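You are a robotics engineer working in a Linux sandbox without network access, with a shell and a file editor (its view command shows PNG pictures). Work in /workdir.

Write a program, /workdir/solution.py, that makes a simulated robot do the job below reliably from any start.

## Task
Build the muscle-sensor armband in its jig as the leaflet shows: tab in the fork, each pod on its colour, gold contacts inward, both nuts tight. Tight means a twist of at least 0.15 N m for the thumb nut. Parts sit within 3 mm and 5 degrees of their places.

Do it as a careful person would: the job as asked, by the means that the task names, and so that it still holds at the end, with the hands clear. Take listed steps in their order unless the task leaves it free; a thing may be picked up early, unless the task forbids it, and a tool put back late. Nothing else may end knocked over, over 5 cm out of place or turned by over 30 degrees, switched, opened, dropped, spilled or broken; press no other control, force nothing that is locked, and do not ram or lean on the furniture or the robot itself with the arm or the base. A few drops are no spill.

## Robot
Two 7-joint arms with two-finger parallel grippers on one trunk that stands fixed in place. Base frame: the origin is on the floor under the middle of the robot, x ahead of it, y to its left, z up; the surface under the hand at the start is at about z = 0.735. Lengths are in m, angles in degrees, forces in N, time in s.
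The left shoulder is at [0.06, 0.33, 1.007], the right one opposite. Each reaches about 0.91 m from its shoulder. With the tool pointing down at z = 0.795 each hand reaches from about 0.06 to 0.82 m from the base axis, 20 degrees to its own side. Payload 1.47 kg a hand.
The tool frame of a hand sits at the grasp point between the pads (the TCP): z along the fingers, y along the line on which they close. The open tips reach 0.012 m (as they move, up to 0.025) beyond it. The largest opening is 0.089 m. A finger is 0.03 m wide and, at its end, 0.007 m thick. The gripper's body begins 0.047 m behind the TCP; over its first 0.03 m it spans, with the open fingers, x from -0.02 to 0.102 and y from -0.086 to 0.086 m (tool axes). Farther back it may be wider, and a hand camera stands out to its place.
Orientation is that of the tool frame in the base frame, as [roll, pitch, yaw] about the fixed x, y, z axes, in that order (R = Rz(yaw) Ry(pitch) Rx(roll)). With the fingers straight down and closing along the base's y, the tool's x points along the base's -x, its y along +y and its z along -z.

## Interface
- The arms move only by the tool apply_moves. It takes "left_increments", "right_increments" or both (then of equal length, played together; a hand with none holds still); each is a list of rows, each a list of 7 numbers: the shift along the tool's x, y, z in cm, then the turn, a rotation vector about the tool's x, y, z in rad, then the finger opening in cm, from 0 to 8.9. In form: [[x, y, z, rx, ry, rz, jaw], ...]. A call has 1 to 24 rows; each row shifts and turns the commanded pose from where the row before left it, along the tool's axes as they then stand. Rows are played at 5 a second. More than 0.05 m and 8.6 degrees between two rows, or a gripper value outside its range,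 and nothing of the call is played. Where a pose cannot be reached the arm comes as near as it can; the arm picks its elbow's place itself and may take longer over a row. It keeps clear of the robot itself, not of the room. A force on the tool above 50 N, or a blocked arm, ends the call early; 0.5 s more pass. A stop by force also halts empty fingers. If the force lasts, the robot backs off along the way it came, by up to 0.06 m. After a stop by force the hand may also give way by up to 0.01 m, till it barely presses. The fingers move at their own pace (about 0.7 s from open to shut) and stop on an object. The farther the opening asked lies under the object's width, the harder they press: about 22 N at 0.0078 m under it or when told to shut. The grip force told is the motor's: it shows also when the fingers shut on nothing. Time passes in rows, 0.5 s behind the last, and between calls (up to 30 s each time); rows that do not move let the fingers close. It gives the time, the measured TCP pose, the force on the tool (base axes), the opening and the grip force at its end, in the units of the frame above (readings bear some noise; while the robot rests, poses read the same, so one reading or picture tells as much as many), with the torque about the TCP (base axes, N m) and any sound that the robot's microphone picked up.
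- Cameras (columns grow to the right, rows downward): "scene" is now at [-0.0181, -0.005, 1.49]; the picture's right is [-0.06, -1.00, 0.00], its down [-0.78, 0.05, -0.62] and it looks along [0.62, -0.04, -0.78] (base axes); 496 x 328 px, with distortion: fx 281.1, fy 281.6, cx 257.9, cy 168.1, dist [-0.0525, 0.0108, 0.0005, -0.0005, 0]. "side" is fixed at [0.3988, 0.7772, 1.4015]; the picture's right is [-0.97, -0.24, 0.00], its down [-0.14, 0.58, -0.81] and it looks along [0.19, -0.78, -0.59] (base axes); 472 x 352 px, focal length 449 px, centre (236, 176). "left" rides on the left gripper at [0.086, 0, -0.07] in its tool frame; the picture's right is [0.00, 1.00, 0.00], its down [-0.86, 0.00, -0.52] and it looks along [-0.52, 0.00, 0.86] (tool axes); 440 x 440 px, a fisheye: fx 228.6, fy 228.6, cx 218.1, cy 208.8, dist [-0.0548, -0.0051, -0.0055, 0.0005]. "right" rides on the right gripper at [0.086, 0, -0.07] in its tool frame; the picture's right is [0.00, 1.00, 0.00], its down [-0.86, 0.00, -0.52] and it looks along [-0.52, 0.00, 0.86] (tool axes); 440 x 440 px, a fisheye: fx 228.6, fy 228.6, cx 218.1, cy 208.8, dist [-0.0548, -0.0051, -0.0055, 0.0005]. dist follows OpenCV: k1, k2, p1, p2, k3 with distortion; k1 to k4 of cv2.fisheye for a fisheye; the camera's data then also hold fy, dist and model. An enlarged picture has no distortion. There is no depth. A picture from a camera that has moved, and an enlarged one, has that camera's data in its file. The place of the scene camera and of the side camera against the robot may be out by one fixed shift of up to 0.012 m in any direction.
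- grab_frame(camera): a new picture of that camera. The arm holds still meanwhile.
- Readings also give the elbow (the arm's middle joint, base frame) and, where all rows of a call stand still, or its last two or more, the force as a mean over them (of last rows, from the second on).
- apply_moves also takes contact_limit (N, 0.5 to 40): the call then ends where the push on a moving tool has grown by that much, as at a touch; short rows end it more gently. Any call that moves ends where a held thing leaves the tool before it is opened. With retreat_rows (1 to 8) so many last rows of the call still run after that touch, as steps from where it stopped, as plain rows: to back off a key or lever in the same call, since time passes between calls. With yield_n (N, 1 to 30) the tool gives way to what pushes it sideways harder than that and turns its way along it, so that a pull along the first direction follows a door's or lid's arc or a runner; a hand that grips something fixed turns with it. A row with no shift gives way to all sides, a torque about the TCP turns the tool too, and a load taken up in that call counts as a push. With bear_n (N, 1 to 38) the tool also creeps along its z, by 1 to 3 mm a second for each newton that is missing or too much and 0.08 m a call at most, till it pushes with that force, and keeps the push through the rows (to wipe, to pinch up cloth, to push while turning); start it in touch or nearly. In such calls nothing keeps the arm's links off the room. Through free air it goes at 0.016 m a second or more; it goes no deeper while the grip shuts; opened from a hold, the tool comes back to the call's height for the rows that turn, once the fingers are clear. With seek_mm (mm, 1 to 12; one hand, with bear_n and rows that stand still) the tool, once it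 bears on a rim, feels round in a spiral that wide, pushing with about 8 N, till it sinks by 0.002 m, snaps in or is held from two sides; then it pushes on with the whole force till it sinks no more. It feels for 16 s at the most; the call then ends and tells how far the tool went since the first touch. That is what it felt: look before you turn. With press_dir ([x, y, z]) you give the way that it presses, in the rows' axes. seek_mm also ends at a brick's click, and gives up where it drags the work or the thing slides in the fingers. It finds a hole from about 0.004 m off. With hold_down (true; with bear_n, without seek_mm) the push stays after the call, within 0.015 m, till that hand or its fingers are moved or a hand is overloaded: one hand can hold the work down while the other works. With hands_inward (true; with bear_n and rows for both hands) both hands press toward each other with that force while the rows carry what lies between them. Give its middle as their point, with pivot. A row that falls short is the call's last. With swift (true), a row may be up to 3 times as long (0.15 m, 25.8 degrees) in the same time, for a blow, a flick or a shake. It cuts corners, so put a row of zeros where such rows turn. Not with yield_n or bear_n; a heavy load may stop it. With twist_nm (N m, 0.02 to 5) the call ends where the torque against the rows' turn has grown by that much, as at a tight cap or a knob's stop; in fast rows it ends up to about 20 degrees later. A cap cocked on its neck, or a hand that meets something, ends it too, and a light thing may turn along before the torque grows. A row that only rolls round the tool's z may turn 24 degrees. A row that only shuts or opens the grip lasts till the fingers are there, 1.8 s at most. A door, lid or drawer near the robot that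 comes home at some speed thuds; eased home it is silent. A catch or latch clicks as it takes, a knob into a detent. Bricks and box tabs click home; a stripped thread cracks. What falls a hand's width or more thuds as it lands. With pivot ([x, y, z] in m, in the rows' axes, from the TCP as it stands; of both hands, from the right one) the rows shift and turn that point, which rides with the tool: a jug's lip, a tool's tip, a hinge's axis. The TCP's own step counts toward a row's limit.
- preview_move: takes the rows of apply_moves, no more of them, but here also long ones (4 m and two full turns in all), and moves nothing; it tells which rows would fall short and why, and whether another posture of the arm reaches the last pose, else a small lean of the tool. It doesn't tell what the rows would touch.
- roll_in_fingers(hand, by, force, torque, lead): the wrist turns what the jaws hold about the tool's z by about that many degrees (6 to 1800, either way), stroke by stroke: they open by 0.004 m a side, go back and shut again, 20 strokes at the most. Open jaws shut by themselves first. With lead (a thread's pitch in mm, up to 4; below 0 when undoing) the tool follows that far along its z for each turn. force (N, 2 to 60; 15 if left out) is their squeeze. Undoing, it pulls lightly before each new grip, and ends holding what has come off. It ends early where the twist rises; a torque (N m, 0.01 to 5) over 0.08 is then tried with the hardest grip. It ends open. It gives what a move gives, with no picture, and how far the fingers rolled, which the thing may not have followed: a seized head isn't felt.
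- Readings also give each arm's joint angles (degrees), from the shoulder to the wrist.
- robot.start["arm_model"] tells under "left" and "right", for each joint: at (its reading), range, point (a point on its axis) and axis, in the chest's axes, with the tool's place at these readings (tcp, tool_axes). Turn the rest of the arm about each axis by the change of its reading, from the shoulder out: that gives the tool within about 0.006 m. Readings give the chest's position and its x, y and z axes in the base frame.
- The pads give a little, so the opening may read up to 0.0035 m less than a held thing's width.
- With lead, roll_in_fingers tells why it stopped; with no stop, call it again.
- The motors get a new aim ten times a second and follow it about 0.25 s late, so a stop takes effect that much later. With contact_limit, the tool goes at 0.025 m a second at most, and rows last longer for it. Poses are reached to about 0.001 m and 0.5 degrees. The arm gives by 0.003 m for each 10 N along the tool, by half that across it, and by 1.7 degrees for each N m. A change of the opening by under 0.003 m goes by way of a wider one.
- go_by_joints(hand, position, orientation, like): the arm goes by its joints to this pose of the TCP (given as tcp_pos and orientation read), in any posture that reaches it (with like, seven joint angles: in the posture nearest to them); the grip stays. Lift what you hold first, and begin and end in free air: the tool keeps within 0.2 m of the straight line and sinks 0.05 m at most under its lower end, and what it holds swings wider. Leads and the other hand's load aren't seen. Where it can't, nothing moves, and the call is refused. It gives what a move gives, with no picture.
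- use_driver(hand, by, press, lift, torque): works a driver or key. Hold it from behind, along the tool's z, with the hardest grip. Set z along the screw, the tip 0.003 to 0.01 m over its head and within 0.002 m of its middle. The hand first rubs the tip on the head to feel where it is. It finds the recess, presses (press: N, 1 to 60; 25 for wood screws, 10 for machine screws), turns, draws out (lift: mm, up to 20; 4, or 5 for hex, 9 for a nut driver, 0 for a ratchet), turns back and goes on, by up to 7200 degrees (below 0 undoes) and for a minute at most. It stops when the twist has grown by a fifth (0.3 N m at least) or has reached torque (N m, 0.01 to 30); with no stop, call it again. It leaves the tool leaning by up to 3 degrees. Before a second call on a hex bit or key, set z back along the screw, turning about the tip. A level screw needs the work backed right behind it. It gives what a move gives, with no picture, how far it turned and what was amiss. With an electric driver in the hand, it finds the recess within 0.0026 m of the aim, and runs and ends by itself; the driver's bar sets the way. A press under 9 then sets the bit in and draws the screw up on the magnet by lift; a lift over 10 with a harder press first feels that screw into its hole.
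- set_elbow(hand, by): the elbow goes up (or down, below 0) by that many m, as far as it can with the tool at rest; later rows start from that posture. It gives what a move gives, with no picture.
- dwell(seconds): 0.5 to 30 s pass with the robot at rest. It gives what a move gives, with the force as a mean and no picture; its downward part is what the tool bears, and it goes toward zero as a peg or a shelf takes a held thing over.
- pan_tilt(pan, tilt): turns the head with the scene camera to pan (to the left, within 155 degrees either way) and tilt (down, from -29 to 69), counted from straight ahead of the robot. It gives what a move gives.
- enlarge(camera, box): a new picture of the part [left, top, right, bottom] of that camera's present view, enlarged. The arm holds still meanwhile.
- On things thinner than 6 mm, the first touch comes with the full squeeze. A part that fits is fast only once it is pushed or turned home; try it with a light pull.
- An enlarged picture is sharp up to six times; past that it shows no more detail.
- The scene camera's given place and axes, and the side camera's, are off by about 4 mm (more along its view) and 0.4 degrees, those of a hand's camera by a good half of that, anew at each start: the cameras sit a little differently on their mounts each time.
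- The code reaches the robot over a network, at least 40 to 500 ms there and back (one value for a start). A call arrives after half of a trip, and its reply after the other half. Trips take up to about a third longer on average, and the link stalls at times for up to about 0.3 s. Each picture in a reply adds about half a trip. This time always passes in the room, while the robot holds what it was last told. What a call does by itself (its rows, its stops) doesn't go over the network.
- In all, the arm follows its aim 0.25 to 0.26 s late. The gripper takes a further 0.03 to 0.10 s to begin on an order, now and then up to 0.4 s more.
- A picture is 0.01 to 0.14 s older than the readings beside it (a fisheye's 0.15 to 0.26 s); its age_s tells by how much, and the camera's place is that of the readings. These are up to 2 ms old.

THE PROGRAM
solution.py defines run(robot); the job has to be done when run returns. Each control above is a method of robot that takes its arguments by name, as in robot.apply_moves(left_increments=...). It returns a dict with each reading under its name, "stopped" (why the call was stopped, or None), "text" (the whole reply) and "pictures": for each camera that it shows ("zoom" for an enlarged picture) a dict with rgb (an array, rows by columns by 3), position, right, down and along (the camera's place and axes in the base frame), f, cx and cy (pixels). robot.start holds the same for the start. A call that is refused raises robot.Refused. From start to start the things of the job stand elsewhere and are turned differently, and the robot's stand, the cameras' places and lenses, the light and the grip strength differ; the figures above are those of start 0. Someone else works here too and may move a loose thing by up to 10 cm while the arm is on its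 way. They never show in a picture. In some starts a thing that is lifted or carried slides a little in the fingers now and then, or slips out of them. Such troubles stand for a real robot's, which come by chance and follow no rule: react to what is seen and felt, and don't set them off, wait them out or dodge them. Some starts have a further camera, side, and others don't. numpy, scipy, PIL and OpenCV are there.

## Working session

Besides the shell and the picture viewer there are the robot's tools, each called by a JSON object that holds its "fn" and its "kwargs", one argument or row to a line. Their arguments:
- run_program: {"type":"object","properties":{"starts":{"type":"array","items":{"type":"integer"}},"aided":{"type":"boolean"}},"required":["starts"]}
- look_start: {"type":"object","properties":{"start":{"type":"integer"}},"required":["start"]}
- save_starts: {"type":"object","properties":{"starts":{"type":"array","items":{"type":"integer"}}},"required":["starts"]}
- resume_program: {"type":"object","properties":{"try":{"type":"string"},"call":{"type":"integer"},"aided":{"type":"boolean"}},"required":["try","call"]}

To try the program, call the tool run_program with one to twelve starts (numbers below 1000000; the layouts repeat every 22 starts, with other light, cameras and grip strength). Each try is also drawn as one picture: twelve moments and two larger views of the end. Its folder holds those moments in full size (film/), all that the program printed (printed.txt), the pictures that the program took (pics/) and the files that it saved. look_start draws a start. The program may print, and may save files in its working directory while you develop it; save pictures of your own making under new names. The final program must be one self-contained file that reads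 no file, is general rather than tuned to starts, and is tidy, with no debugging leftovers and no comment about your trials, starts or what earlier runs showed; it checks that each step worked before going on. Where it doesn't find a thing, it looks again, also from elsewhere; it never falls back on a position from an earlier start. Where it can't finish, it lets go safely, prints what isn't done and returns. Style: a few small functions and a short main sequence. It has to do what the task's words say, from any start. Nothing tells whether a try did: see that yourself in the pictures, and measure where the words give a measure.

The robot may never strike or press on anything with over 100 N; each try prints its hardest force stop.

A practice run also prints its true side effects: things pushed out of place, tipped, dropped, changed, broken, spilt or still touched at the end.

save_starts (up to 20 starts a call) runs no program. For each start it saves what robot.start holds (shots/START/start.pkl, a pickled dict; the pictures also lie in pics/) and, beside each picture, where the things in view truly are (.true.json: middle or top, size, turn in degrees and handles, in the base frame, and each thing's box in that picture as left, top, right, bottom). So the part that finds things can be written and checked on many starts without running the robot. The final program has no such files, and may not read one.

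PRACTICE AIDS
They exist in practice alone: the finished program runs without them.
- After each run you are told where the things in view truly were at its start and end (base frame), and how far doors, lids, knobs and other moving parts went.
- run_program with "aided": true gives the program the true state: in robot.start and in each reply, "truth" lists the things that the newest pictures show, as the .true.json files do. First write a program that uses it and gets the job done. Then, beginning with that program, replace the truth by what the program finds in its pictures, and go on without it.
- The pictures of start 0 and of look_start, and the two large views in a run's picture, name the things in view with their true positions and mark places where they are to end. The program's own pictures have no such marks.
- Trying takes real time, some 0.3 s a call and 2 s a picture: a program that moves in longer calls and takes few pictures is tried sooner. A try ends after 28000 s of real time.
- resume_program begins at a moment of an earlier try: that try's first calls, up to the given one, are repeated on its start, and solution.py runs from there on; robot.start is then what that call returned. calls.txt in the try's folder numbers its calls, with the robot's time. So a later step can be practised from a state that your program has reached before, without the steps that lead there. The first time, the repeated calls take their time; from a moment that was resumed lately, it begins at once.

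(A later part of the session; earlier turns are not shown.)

```bash
cd /workdir; cat runs/014_start4/printed.txt | cut -c1-230; echo; cat runs/015_start4/printed.txt | cut -c1-230; grep "move" runs/015_start4/log.txt | cut -c1-190 | head -70
```

```text
seek 0 0 left -0.3 at [-0.3 -0.  -0.3] -> [-2.4 -1.7 -1. ] rot [ 0.4 -3.   0.4] F [-0.5, -0.2, 0.8] t 7.9 the left tool went since the first touch: [-0.0029, 0.0, -0.0006] / stopped in row 2 (left hand): it sank and bears again, o
seek 1 0 left -0.8 at [ 2.6 -0.7 -0.8] -> [-2.5 -3.1 -1.1] rot [-0.6 -0.2 -0.3] F [-1.2, -2.6, 9.5] t 17.0 the left tool went since the first touch: [-0.0059, 0.001, -0.0001]
seek 1.7 0 left -1.1 at [ 2.3  0.4 -1.1] -> [-2.5  0.3 -1.2] rot [-0.5 -0.4 -0.1] F [-0.6, -3.7, 8.6] t 17.2 the left tool went since the first touch: [-0.0046, 0.003, -0.0001]
seek 3 0 left -1.4 at [ 3.4  0.4 -1.4] -> [-1.7 -0.8 -1.7] rot [-0.4 -0.5 -0.2] F [-0.3, -2.5, 8.5] t 17.3 the left tool went since the first touch: [-0.0051, 0.0022, -0.0001]
seek 0 1.7 left -1.5 at [ 0.3  1.9 -1.5] -> [-0.2  8.3 -1.7] rot [ 0.  -0.2 -0.1] F [-1.6, 0.7, 7.8] t 17.2 the left tool went since the first touch: [0.0017, 0.0057, 0.0]
seek 0 -3 left -1.1 at [ 0.2 -2.3 -1.1] -> [-0.7  4.4 -1. ] rot [-0.1 -0.2 -0.2] F [-1.6, -0.4, 6.7] t 17.3 the left tool went since the first touch: [0.0028, 0.0063, 0.0]
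seek -3 2 left -1.1 at [-4.1  2.2 -1.1] -> [-4.6  7.7 -2.3] rot [-0.1 -0.  -0.2] F [-2.7, -0.9, 7.5] t 17.2 the left tool went since the first touch: [0.0021, 0.0052, -0.0001]
yield 1.2 0 left -1.2 at [ 0.8 -1.1 -1.2] -> [ 2.5 -0.9 -1.5] rot [-0.2 -0.5 -0.2] F [-0.1, -0.1, 9.7] t 2.7 
yield 0 1.2 left -1.3 at [-0.3  1.8 -1.3] -> [ 1.   1.9 -2.4] rot [ 0.  -0.6 -0.1] F [-0.8, -0.3, 10.8] t 2.6 
yield -1.8 0 left -2.5 at [-1.8  1.1 -2.5] -> [ 0.6  1.6 -2.7] rot [-0.2 -0.5  0.2] F [-0.4, 0.2, 9.8] t 2.7 
bear 1.2 0 left -1.6 at [ 2.7 -0.1 -1.6] -> [ 4.4  0.2 -1.8] rot [ 0.2 -0.3 -0.2] F [-1.8, 1.3, 9.9] t 2.7 
bear 0 1.2 left 1.4 at [-0.5  1.1  1.4] -> [0.9 1.7 1.2] rot [-0.  -0.4 -0.1] F [-1.6, 1.1, 9.5] t 2.7 
bear -1.8 0 left -1.0 at [-2.5 -0.4 -1. ] -> [-0.4 -0.  -1.8] rot [-0.2 -0.7  0.2] F [-1.8, 1.1, 9.5] t 2.7 
seek -4 0 left -1.0 at [-3.7 -0.5 -1. ] -> [-8.6 -2.6 -1.8] rot [-0.5 -0.5 -0.2] F [-0.6, -2.6, 9.2] t 17.3 the left tool went since the first touch: [-0.0056, 0.0016, -0.0001]

0 4 entry [ 0.6  3.7 12.8] | 3: [0.4 3.1 8.2] F [1.1 0.5 0.2] | 8: [0.1 3.8 8.2] F [-0.1  0.2  1.4] | 15: [1.  3.8 8.3] F [-0.6 -0.3  1.3]
0 3 entry [ 0.1  3.  12.2] | 3: [-0.4  2.8  8.1] F [-0.8 -0.4 -0. ] | 8: [0.4 2.9 8.2] F [-0.2 -0.1  0.4] | 15: [0.5 2.4 8.2] F [ 0.3 -0.3  1. ]
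0 2.3 entry [ 0.2  2.3 12. ] | 3: [-0.8  1.   3.9] F [-0.7 -1.1 -0.8] | 8: [-1.   1.2 -0.5] F [ 0.4 -2.5  3.5]
0 1.6 entry [-0.7  0.2 12.8] | 3: [-1.6  1.2 -0.1] F [ 0.2 -1.8  2.2]
0 -4 entry [-0.6 -5.1 12.8] | 3: [ 1.3 -4.9 -1.2] F [-0.5 -0.6  2.4]
0 -3 entry [ 0.7 -4.2 12.2] | 3: [ 1.2 -3.4 -1.2] F [ 0.1 -0.1  0.5]
0 -2.3 entry [ 0.9 -3.5 12. ] | 3: [ 2.1 -2.6 -1. ] F [ 0.5 -0.1 -0.1]
0 -1.6 entry [ 2.6 -2.7 12.2] | 3: [ 3.7 -2.6 -1.1] F [0.4 0.1 0.8]
4 0 entry [ 3.7  0.8 13. ] | 3: [ 3.   0.8 -1.4] F [-0.2 -1.5 -0.3]
3 0 entry [ 1.9  1.6 13.2] | 3: [ 1.8  0.8 -1.4] F [ 0.3 -0.5  2. ]
2.3 0 entry [ 0.   1.1 11.9] | 3: [ 0.   1.5 -1.4] F [ 1.2 -0.1  0.7]
1.6 0 entry [-0.5  0.8 12.7] | 3: [-2.   1.6 -1.5] F [ 0.5 -0.6  1.8]
-4 0 entry [-4.  -0.6 13.5] | 3: [-3.1 -0.9 -2.4] F [0.1 0.8 0.9]
-3 0 entry [-1.9 -0.6 12.4] | 3: [-0.7 -0.6 -2.3] F [-0.   0.2  0.5]
-2.3 0 entry [-1.1 -0.6 12.5] | 3: [ 0.  -0.7 -2.3] F [-0.3  0.1  2.3]
-1.6 0 entry [ 0.7 -1.7 12.1] | 3: [ 1.7 -1.4 -2.2] F [0.7 0.1 1. ]
0 0 entry [ 0.7  1.1 59.3] | 3: [-2.9  1.2 -3.4] F [-0.1  1.4  0.3]
 320.6      move 155 left 1 {'step': 0.02} (683.3 527.2 855.8|yaw 32.8 tilt 0.2) d[ 0.4 -0.5  0.8] r[-0.2 -0.  -0.2] F [0.5, 0.2, -0.1] gap 27.1 0.0 ey 0.40 q3 1 q7 15 
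 324.2      move 158 left 1 {'step': 0.02} (725.5 462.9 854.8|yaw 32.9 tilt 0.1) d[-1.   2.3 -0.2] r[-0.1  0.  -0.1] F [1.4, 0.7, -0.1] gap 27.1 0.0 ey 0.38 q3 1 q7 22 
 333.2      move 162 left 1 {'step': 0.01} (705.4 494.1 833.3|yaw 32.8 tilt 0.7) d[-0.6 -0.1 -1.3] r[-0.   0.2  0. ] F [0.5, 0.6, -0.6] gap 27.1 0.0 ey 0.39 q3 1 q7 19 
 336.4      move 163 left 1 {'step': 0.004, 'contact_limit': 5} (706.1 493.9 785.1|yaw 32.7 tilt 0.6) d[0.4 0.  0.5] r[ 0.   0.2 -0.1] F [-0.7, -0.7, -0.2] gap 27.1 0.0 ey 0.39 q3 1 q7 19 
 337.5      move 164 left 1 {} (706.1 493.9 785.2|yaw 32.8 tilt 0.6) d[0.4 0.  0.6] r[-0.   0.1  0. ] F [1.1, -0.5, -0.1] gap 16.9 19.6 ey 0.39 q3 1 q7 19 
 339.5      move 165 left 2 {'step': 0.015} (705.6 493.8 872.5|yaw 32.8 tilt 0.7) d[-0.1 -0.1 -0.3] r[-0.   0.2  0. ] F [-0.3, -0.1, 0.3] gap 16.9 20.6 ey 0.39 q3 0 q7 18 
 345.5      move 169 left 1 {} (688.7 139.4 874.6|yaw -39.1 tilt 2.7) d[ 0.9 -0.1  0.3] r[-0.  -0.3 -0.1] F [0.8, 0.4, 0.5] gap 16.9 20.0 ey 0.26 q3 0 q7 -21 
 346.4      move 170 left 1 {'step': 0.002} (688.4 139.3 874.1|yaw -39.1 tilt 2.8) d[ 0.6 -0.2 -0.2] r[ 0.  -0.2 -0.1] F [0.0, -0.5, 0.1] gap 16.9 19.9 ey 0.26 q3 0 q7 -21 
 350.4      move 171 left 1 {'step': 0.004, 'contact_limit': 4} (690.5 142.1 807.5|yaw -39.1 tilt 2.8) d[ 0.3 -0.6 -0.3] r[ 0.  -0.2 -0.1] F [-0.4, -0.3, 0.4] gap 16.9 20.3 ey 0.25 q3 1 q7 -
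 352.8    call 172 apply_moves {'contact_limit': 3} stopped: stopped in row 9 (left hand): the force on the tool changed by as much as was asked; the commanded pose now lies on the row's lin
 352.8      move 172 left 1 {'step': 0.001, 'contact_limit': 3} (690.0 141.7 802.9|yaw -39.1 tilt 2.7) d[-0.2 -1.  10.7] r[-0.  -0.3 -0.1] F [1.2, -0.2, 0.2] gap 16.9 19.9 ey 0.26 q3 1 q7 -2
 355.2    call 173 apply_moves {'contact_limit': 8} stopped: stopped in row 9 (left hand): the force on the tool changed by as much as was asked; the commanded pose now lies on the row's lin
 355.2      move 173 left 1 {'step': 0.001, 'contact_limit': 8} (690.2 142.5 803.0|yaw -39.1 tilt 2.8) d[ 0.  -0.2 11.8] r[ 0.  -0.2 -0.1] F [0.0, 0.2, 1.4] gap 16.9 20.1 ey 0.26 q3 1 q7 -21
 358.6    call 174 apply_moves {'contact_limit': 15} stopped: stopped in row 14 (left hand): the force on the tool changed by as much as was asked; the commanded pose now lies on the row's l
 358.6      move 174 left 1 {'step': 0.001, 'contact_limit': 15} (690.9 142.0 803.0|yaw -39.1 tilt 2.8) d[ 0.7 -0.7 13.2] r[ 0.  -0.2 -0.1] F [-0.7, 0.1, 1.3] gap 16.9 19.8 ey 0.25 q3 1 q7 -
 359.9      move 175 left 1 {'step': 0.002} (689.8 141.8 807.2|yaw -39.1 tilt 2.7) d[-0.4 -0.9 -0.5] r[-0.  -0.3 -0.1] F [0.2, -0.3, -0.4] gap 16.9 19.6 ey 0.25 q3 1 q7 -21 
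 360.8      move 176 left 1 {'step': 0.004, 'contact_limit': 4} (689.7 141.8 806.9|yaw -39.1 tilt 2.8) d[ 0.1 -0.1 -0.9] r[ 0.  -0.2 -0.1] F [0.1, -0.5, -0.4] gap 16.9 19.9 ey 0.25 q3 1 q7 -
 362.7    call 177 apply_moves {'contact_limit': 3} stopped: stopped in row 6 (left hand): the force on the tool changed by as much as was asked; the commanded pose now lies on the row's lin
 362.7      move 177 left 1 {'step': 0.001, 'contact_limit': 3} (689.2 142.0 802.9|yaw -39.1 tilt 2.8) d[-0.4  0.1 10.7] r[ 0.  -0.2 -0.1] F [-0.9, 0.2, 0.0] gap 16.9 18.9 ey 0.25 q3 1 q7 -2
 364.9    call 178 apply_moves {'contact_limit': 8} stopped: stopped in row 8 (left hand): the force on the tool changed by as much as was asked; the commanded pose now lies on the row's lin
 364.9      move 178 left 1 {'step': 0.001, 'contact_limit': 8} (689.9 141.6 802.9|yaw -39.1 tilt 2.8) d[ 0.3 -0.3 11.7] r[ 0.  -0.2 -0.1] F [-0.2, 0.0, 0.4] gap 16.9 19.8 ey 0.26 q3 1 q7 -2
 368.4    call 179 apply_moves {'contact_limit': 15} stopped: stopped in row 14 (left hand): the force on the tool changed by as much as was asked; the commanded pose now lies on the row's l
 368.4      move 179 left 1 {'step': 0.001, 'contact_limit': 15} (689.6 141.1 802.9|yaw -39.1 tilt 2.5) d[ 0.  -0.8 13.1] r[-0.1 -0.5 -0.1] F [0.1, -0.4, 1.0] gap 16.9 19.8 ey 0.25 q3 1 q7 -
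 369.7      move 180 left 1 {'step': 0.002} (689.2 141.1 806.8|yaw -39.1 tilt 2.9) d[-0.4 -0.8 -0.9] r[-0.1  0.1 -0.1] F [-0.4, 0.3, -0.3] gap 16.9 20.1 ey 0.26 q3 1 q7 -21 
 370.5      move 181 left 1 {'step': 0.004, 'contact_limit': 4} (689.4 141.2 806.7|yaw -39.1 tilt 2.9) d[ 0.2 -0.2 -1. ] r[-0.1  0.1 -0.1] F [0.8, -0.9, -0.7] gap 16.9 20.3 ey 0.26 q3 1 q7 -
 373.4    call 182 apply_moves {'contact_limit': 3} stopped: stopped in row 11 (left hand): the force on the tool changed by as much as was asked; the commanded pose now lies on the row's li
 373.4      move 182 left 1 {'step': 0.001, 'contact_limit': 3} (687.8 140.8 798.6|yaw -39.0 tilt 3.0) d[-1.4 -0.6  6.5] r[-0.1  0.2 -0. ] F [-1.2, -0.5, -0.8] gap 16.9 19.6 ey 0.26 q3 1 q7 
 375.8      move 183 left 1 {'step': 0.001, 'contact_limit': 8} (687.7 141.1 794.2|yaw -39.0 tilt 2.7) d[-1.5 -0.3  3.1] r[-0.4  0.1  0. ] F [-1.1, -2.3, 3.5] gap 16.9 19.8 ey 0.25 q3 1 q7 -
 378.2      move 184 left 1 {'step': 0.002} (687.4 140.0 806.9|yaw -38.8 tilt 2.9) d[-1.8 -1.4 -0.8] r[-0.3  0.2  0.2] F [-1.4, -2.7, -2.1] gap 16.9 19.8 ey 0.26 q3 1 q7 -21 
 379.1      move 185 left 1 {'step': 0.004, 'contact_limit': 4} (687.4 140.0 807.5|yaw -38.8 tilt 2.9) d[-1.4 -0.8 -0.2] r[-0.3  0.2  0.2] F [-2.3, -2.1, -0.7] gap 16.9 19.7 ey 0.26 q3 1 q7 
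 383.0      move 186 left 1 {'step': 0.001, 'contact_limit': 3} (687.2 141.4 794.7|yaw -39.0 tilt 2.8) d[-1.6  0.6  2.6] r[-0.3  0.1 -0. ] F [-0.9, -1.6, 2.2] gap 16.9 20.3 ey 0.26 q3 1 q7 -
 385.2      move 187 left 1 {'step': 0.002} (687.2 140.5 805.6|yaw -38.8 tilt 2.8) d[-1.6 -0.3 -0.5] r[-0.3  0.1  0.2] F [-1.3, -1.9, -1.5] gap 16.9 20.4 ey 0.26 q3 1 q7 -21 
 386.9      move 188 left 2 {'step': 0.015} (686.9 140.9 874.7|yaw -39.1 tilt 2.9) d[-1.9  0.1  0.4] r[-0.   0.  -0.1] F [0.3, 0.1, -0.7] gap 16.9 19.6 ey 0.26 q3 1 q7 -21 
 391.9      move 192 left 1 {} (687.7 140.7 874.7|yaw -37.7 tilt 2.9) d[-0.3  0.5  1. ] r[ 0.  -0.1 -0.1] F [0.5, -0.4, 0.6] gap 16.9 20.0 ey 0.26 q3 1 q7 -20 
 392.8      move 193 left 1 {'step': 0.002} (687.7 140.6 874.4|yaw -37.7 tilt 2.9) d[-0.3  0.4  0.7] r[ 0.  -0.1 -0.1] F [0.4, 0.4, -0.5] gap 16.9 19.7 ey 0.26 q3 1 q7 -20 
 396.8      move 194 left 1 {'step': 0.004, 'contact_limit': 4} (684.6 136.4 806.9|yaw -37.7 tilt 2.9) d[-1.1 -0.6 -0.2] r[ 0.  -0.1 -0.1] F [0.4, -0.1, -0.4] gap 16.9 20.5 ey 0.25 q3 1 q7 -
 400.7      move 195 left 1 {'step': 0.001, 'contact_limit': 3} (686.2 135.5 792.9|yaw -37.7 tilt 2.9) d[ 0.5 -1.5  1.4] r[ 0.  -0.1 -0.1] F [-0.7, -0.2, 2.4] gap 16.9 20.1 ey 0.25 q3 1 q7 -
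 402.9      move 196 left 1 {'step': 0.002} (686.3 136.5 806.5|yaw -37.7 tilt 2.9) d[ 0.6 -0.5 -0.6] r[ 0.  -0.1 -0.1] F [-0.5, -0.9, -1.0] gap 16.9 20.2 ey 0.25 q3 1 q7 -19 
 403.8      move 197 left 1 {'step': 0.004, 'contact_limit': 4} (686.2 136.4 806.3|yaw -37.7 tilt 2.9) d[-0.1 -1.4 -0.8] r[ 0.  -0.1 -0.1] F [0.4, 0.6, -0.5] gap 16.9 19.7 ey 0.25 q3 1 q7 -1
 407.8    call 198 apply_moves {'contact_limit': 3} stopped: stopped in row 16 (left hand): the force on the tool changed by as much as was asked; the commanded pose now lies on the row's li
 407.8      move 198 left 1 {'step': 0.001, 'contact_limit': 3} (687.0 136.8 792.9|yaw -37.7 tilt 2.9) d[ 0.7 -1.   1.4] r[ 0.  -0.1 -0.1] F [0.0, -0.1, 0.5] gap 16.9 20.2 ey 0.25 q3 1 q7 -1
 410.0      move 199 left 1 {'step': 0.002} (686.9 136.7 806.4|yaw -37.7 tilt 2.9) d[ 0.6 -1.1 -0.7] r[ 0.  -0.1 -0.1] F [0.4, -0.8, -0.1] gap 16.9 20.0 ey 0.26 q3 1 q7 -19 
 410.9      move 200 left 1 {'step': 0.004, 'contact_limit': 4} (686.8 136.8 806.1|yaw -37.7 tilt 2.9) d[ 0.1 -1.6 -1. ] r[ 0.  -0.1 -0.1] F [-0.8, -0.9, -0.2] gap 16.9 19.7 ey 0.26 q3 1 q7 
 415.1    call 201 apply_moves {'contact_limit': 3} stopped: stopped in row 16 (left hand): the force on the tool changed by as much as was asked; the commanded pose now lies on the row's li
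 415.1      move 201 left 1 {'step': 0.001, 'contact_limit': 3} (688.2 136.9 793.1|yaw -37.7 tilt 2.9) d[ 1.5 -1.5  1.6] r[ 0.  -0.1 -0.1] F [0.3, -0.4, -0.1] gap 16.9 20.1 ey 0.25 q3 1 q7 -
 417.1      move 202 left 1 {'step': 0.002} (688.7 136.5 806.4|yaw -37.7 tilt 2.9) d[ 2.  -1.9 -0.7] r[ 0.  -0.1 -0.1] F [-0.1, -0.6, -0.2] gap 16.9 19.9 ey 0.26 q3 1 q7 -19 
 418.0      move 203 left 1 {'step': 0.004, 'contact_limit': 4} (688.6 136.5 806.3|yaw -37.7 tilt 2.9) d[ 1.5 -2.4 -0.8] r[ 0.  -0.1 -0.1] F [0.0, -0.4, -0.5] gap 16.9 20.3 ey 0.26 q3 1 q7 -
 422.1    call 204 apply_moves {'contact_limit': 3} stopped: stopped in row 16 (left hand): the force on the tool changed by as much as was asked; the commanded pose now lies on the row's li
 422.1      move 204 left 1 {'step': 0.001, 'contact_limit': 3} (689.5 136.0 793.0|yaw -37.7 tilt 2.9) d[ 2.4 -2.9  1.5] r[ 0.  -0.1 -0.1] F [0.4, -0.2, 0.8] gap 16.9 20.5 ey 0.26 q3 1 q7 -1
 424.2      move 205 left 1 {'step': 0.002} (689.1 137.1 806.5|yaw -37.7 tilt 2.9) d[-0.4  1.1 -0.5] r[0. 0. 0.] F [0.0, -1.1, -0.6] gap 16.9 19.7 ey 0.25 q3 1 q7 -19 
 425.8      move 206 left 2 {'step': 0.015} (688.9 136.3 873.9|yaw -37.7 tilt 2.9) d[-0.6  0.3  0.2] r[0. 0. 0.] F [0.0, 0.9, 0.1] gap 16.9 19.9 ey 0.26 q3 1 q7 -19 
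 431.0      move 210 left 1 {} (687.7 140.0 873.3|yaw -38.2 tilt 2.9) d[ 0.1 -0.5 -0.7] r[-0.2  0.2 -0. ] F [-0.1, -0.6, -0.1] gap 16.9 20.1 ey 0.26 q3 2 q7 -20 
 431.8      move 211 left 1 {'step': 0.002} (687.6 140.0 873.3|yaw -38.2 tilt 2.9) d[-0.  -0.5 -0.7] r[-0.2  0.2 -0. ] F [0.8, 0.3, -0.4] gap 16.9 20.0 ey 0.26 q3 2 q7 -20 
 435.9      move 212 left 1 {'step': 0.004, 'contact_limit': 4} (691.1 138.9 807.4|yaw -38.2 tilt 2.9) d[0.2 0.8 0.1] r[-0.2  0.2 -0. ] F [0.3, -0.7, -0.2] gap 16.9 19.9 ey 0.25 q3 2 q7 -20 
 439.9    call 213 apply_moves {'contact_limit': 3} stopped: stopped in row 16 (left hand): the force on the tool changed by as much as was asked; the commanded pose now lies on the row's li
 439.9      move 213 left 1 {'step': 0.001, 'contact_limit': 3} (690.5 139.4 793.0|yaw -38.2 tilt 2.9) d[-0.4  1.3  1.3] r[-0.2  0.2 -0. ] F [-1.1, -1.1, -0.3] gap 16.9 20.5 ey 0.26 q3 2 q7 
 442.1      move 214 left 1 {'step': 0.002} (690.0 139.5 807.4|yaw -38.2 tilt 2.9) d[-0.9  1.4  0. ] r[-0.2  0.2 -0. ] F [0.1, 0.8, 0.7] gap 16.9 20.0 ey 0.26 q3 2 q7 -20 
 443.0      move 215 left 1 {'step': 0.004, 'contact_limit': 4} (690.1 140.6 807.6|yaw -38.2 tilt 2.9) d[0.1 1.9 0.2] r[-0.2  0.2 -0. ] F [0.1, -0.6, -0.3] gap 16.9 20.4 ey 0.26 q3 2 q7 -20 
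 446.8      move 216 left 1 {'step': 0.001, 'contact_limit': 3} (689.5 140.1 793.0|yaw -38.2 tilt 2.8) d[-0.5  1.4  1.2] r[-0.2  0.1 -0. ] F [-0.1, -0.6, 2.0] gap 16.9 19.9 ey 0.26 q3 2 q7 -
 449.1      move 217 left 1 {'step': 0.002} (688.4 140.2 806.9|yaw -38.2 tilt 2.9) d[-1.6  1.5 -0.5] r[-0.2  0.2 -0. ] F [-0.7, -0.3, -0.2] gap 16.9 20.2 ey 0.26 q3 2 q7 -20 
 449.9      move 218 left 1 {'step': 0.004, 'contact_limit': 4} (688.3 141.3 806.3|yaw -38.2 tilt 2.9) d[-1.2  2.2 -1.1] r[-0.2  0.2 -0. ] F [-0.4, 0.2, -0.2] gap 16.9 20.2 ey 0.26 q3 2 q7 -
 454.1    call 219 apply_moves {'contact_limit': 3} stopped: stopped in row 16 (left hand): the force on the tool changed by as much as was asked; the commanded pose now lies on the row's li
 454.1      move 219 left 1 {'step': 0.001, 'contact_limit': 3} (688.5 141.7 793.0|yaw -38.2 tilt 2.9) d[-1.   2.6  1.2] r[-0.2  0.2 -0. ] F [0.9, -0.8, 0.7] gap 16.9 19.5 ey 0.26 q3 2 q7 -2
 456.4      move 220 left 1 {'step': 0.002} (687.8 141.4 807.4|yaw -38.2 tilt 2.9) d[-1.7  2.3  0. ] r[-0.2  0.2 -0. ] F [-0.1, 0.8, 0.1] gap 16.9 19.7 ey 0.26 q3 2 q7 -20 
 457.3      move 221 left 1 {'step': 0.004, 'contact_limit': 4} (687.7 141.4 807.1|yaw -38.2 tilt 2.9) d[-1.2  1.9 -0.3] r[-0.2  0.2 -0. ] F [-0.6, 0.5, -0.1] gap 16.9 20.0 ey 0.26 q3 2 q7 -
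 461.1      move 222 left 1 {'step': 0.001, 'contact_limit': 3} (686.9 142.9 792.9|yaw -38.2 tilt 2.8) d[-2.   3.4  1.1] r[-0.3  0.2 -0. ] F [0.0, -0.8, 1.8] gap 16.9 20.0 ey 0.26 q3 2 q7 -2
 463.2      move 223 left 1 {'step': 0.002} (686.9 142.5 805.4|yaw -38.2 tilt 2.9) d[ 0.  -0.4 -1.5] r[ 0.1  0.  -0. ] F [-0.5, -0.5, -0.2] gap 16.9 20.1 ey 0.26 q3 2 q7 -20 
 465.0      move 224 left 2 {'step': 0.015} (685.6 142.3 871.4|yaw -38.2 tilt 2.9) d[-1.3 -0.6 -2.6] r[ 0.1  0.  -0. ] F [1.3, 0.4, -1.1] gap 16.9 20.5 ey 0.26 q3 2 q7 -20 
 470.1      move 228 left 1 {} (689.0 139.1 875.3|yaw -37.7 tilt 3.3) d[ 0.6 -0.4  0.2] r[ 0.1 -0.2  0.1] F [-0.1, 0.9, -0.3] gap 16.9 20.4 ey 0.26 q3 2 q7 -19 
 471.0      move 229 left 1 {'step': 0.002} (688.8 139.3 875.2|yaw -37.7 tilt 3.3) d[ 0.4 -0.2  0.1] r[ 0.1 -0.2  0.1] F [0.7, 0.9, -0.3] gap 16.9 20.0 ey 0.26 q3 2 q7 -19 
```

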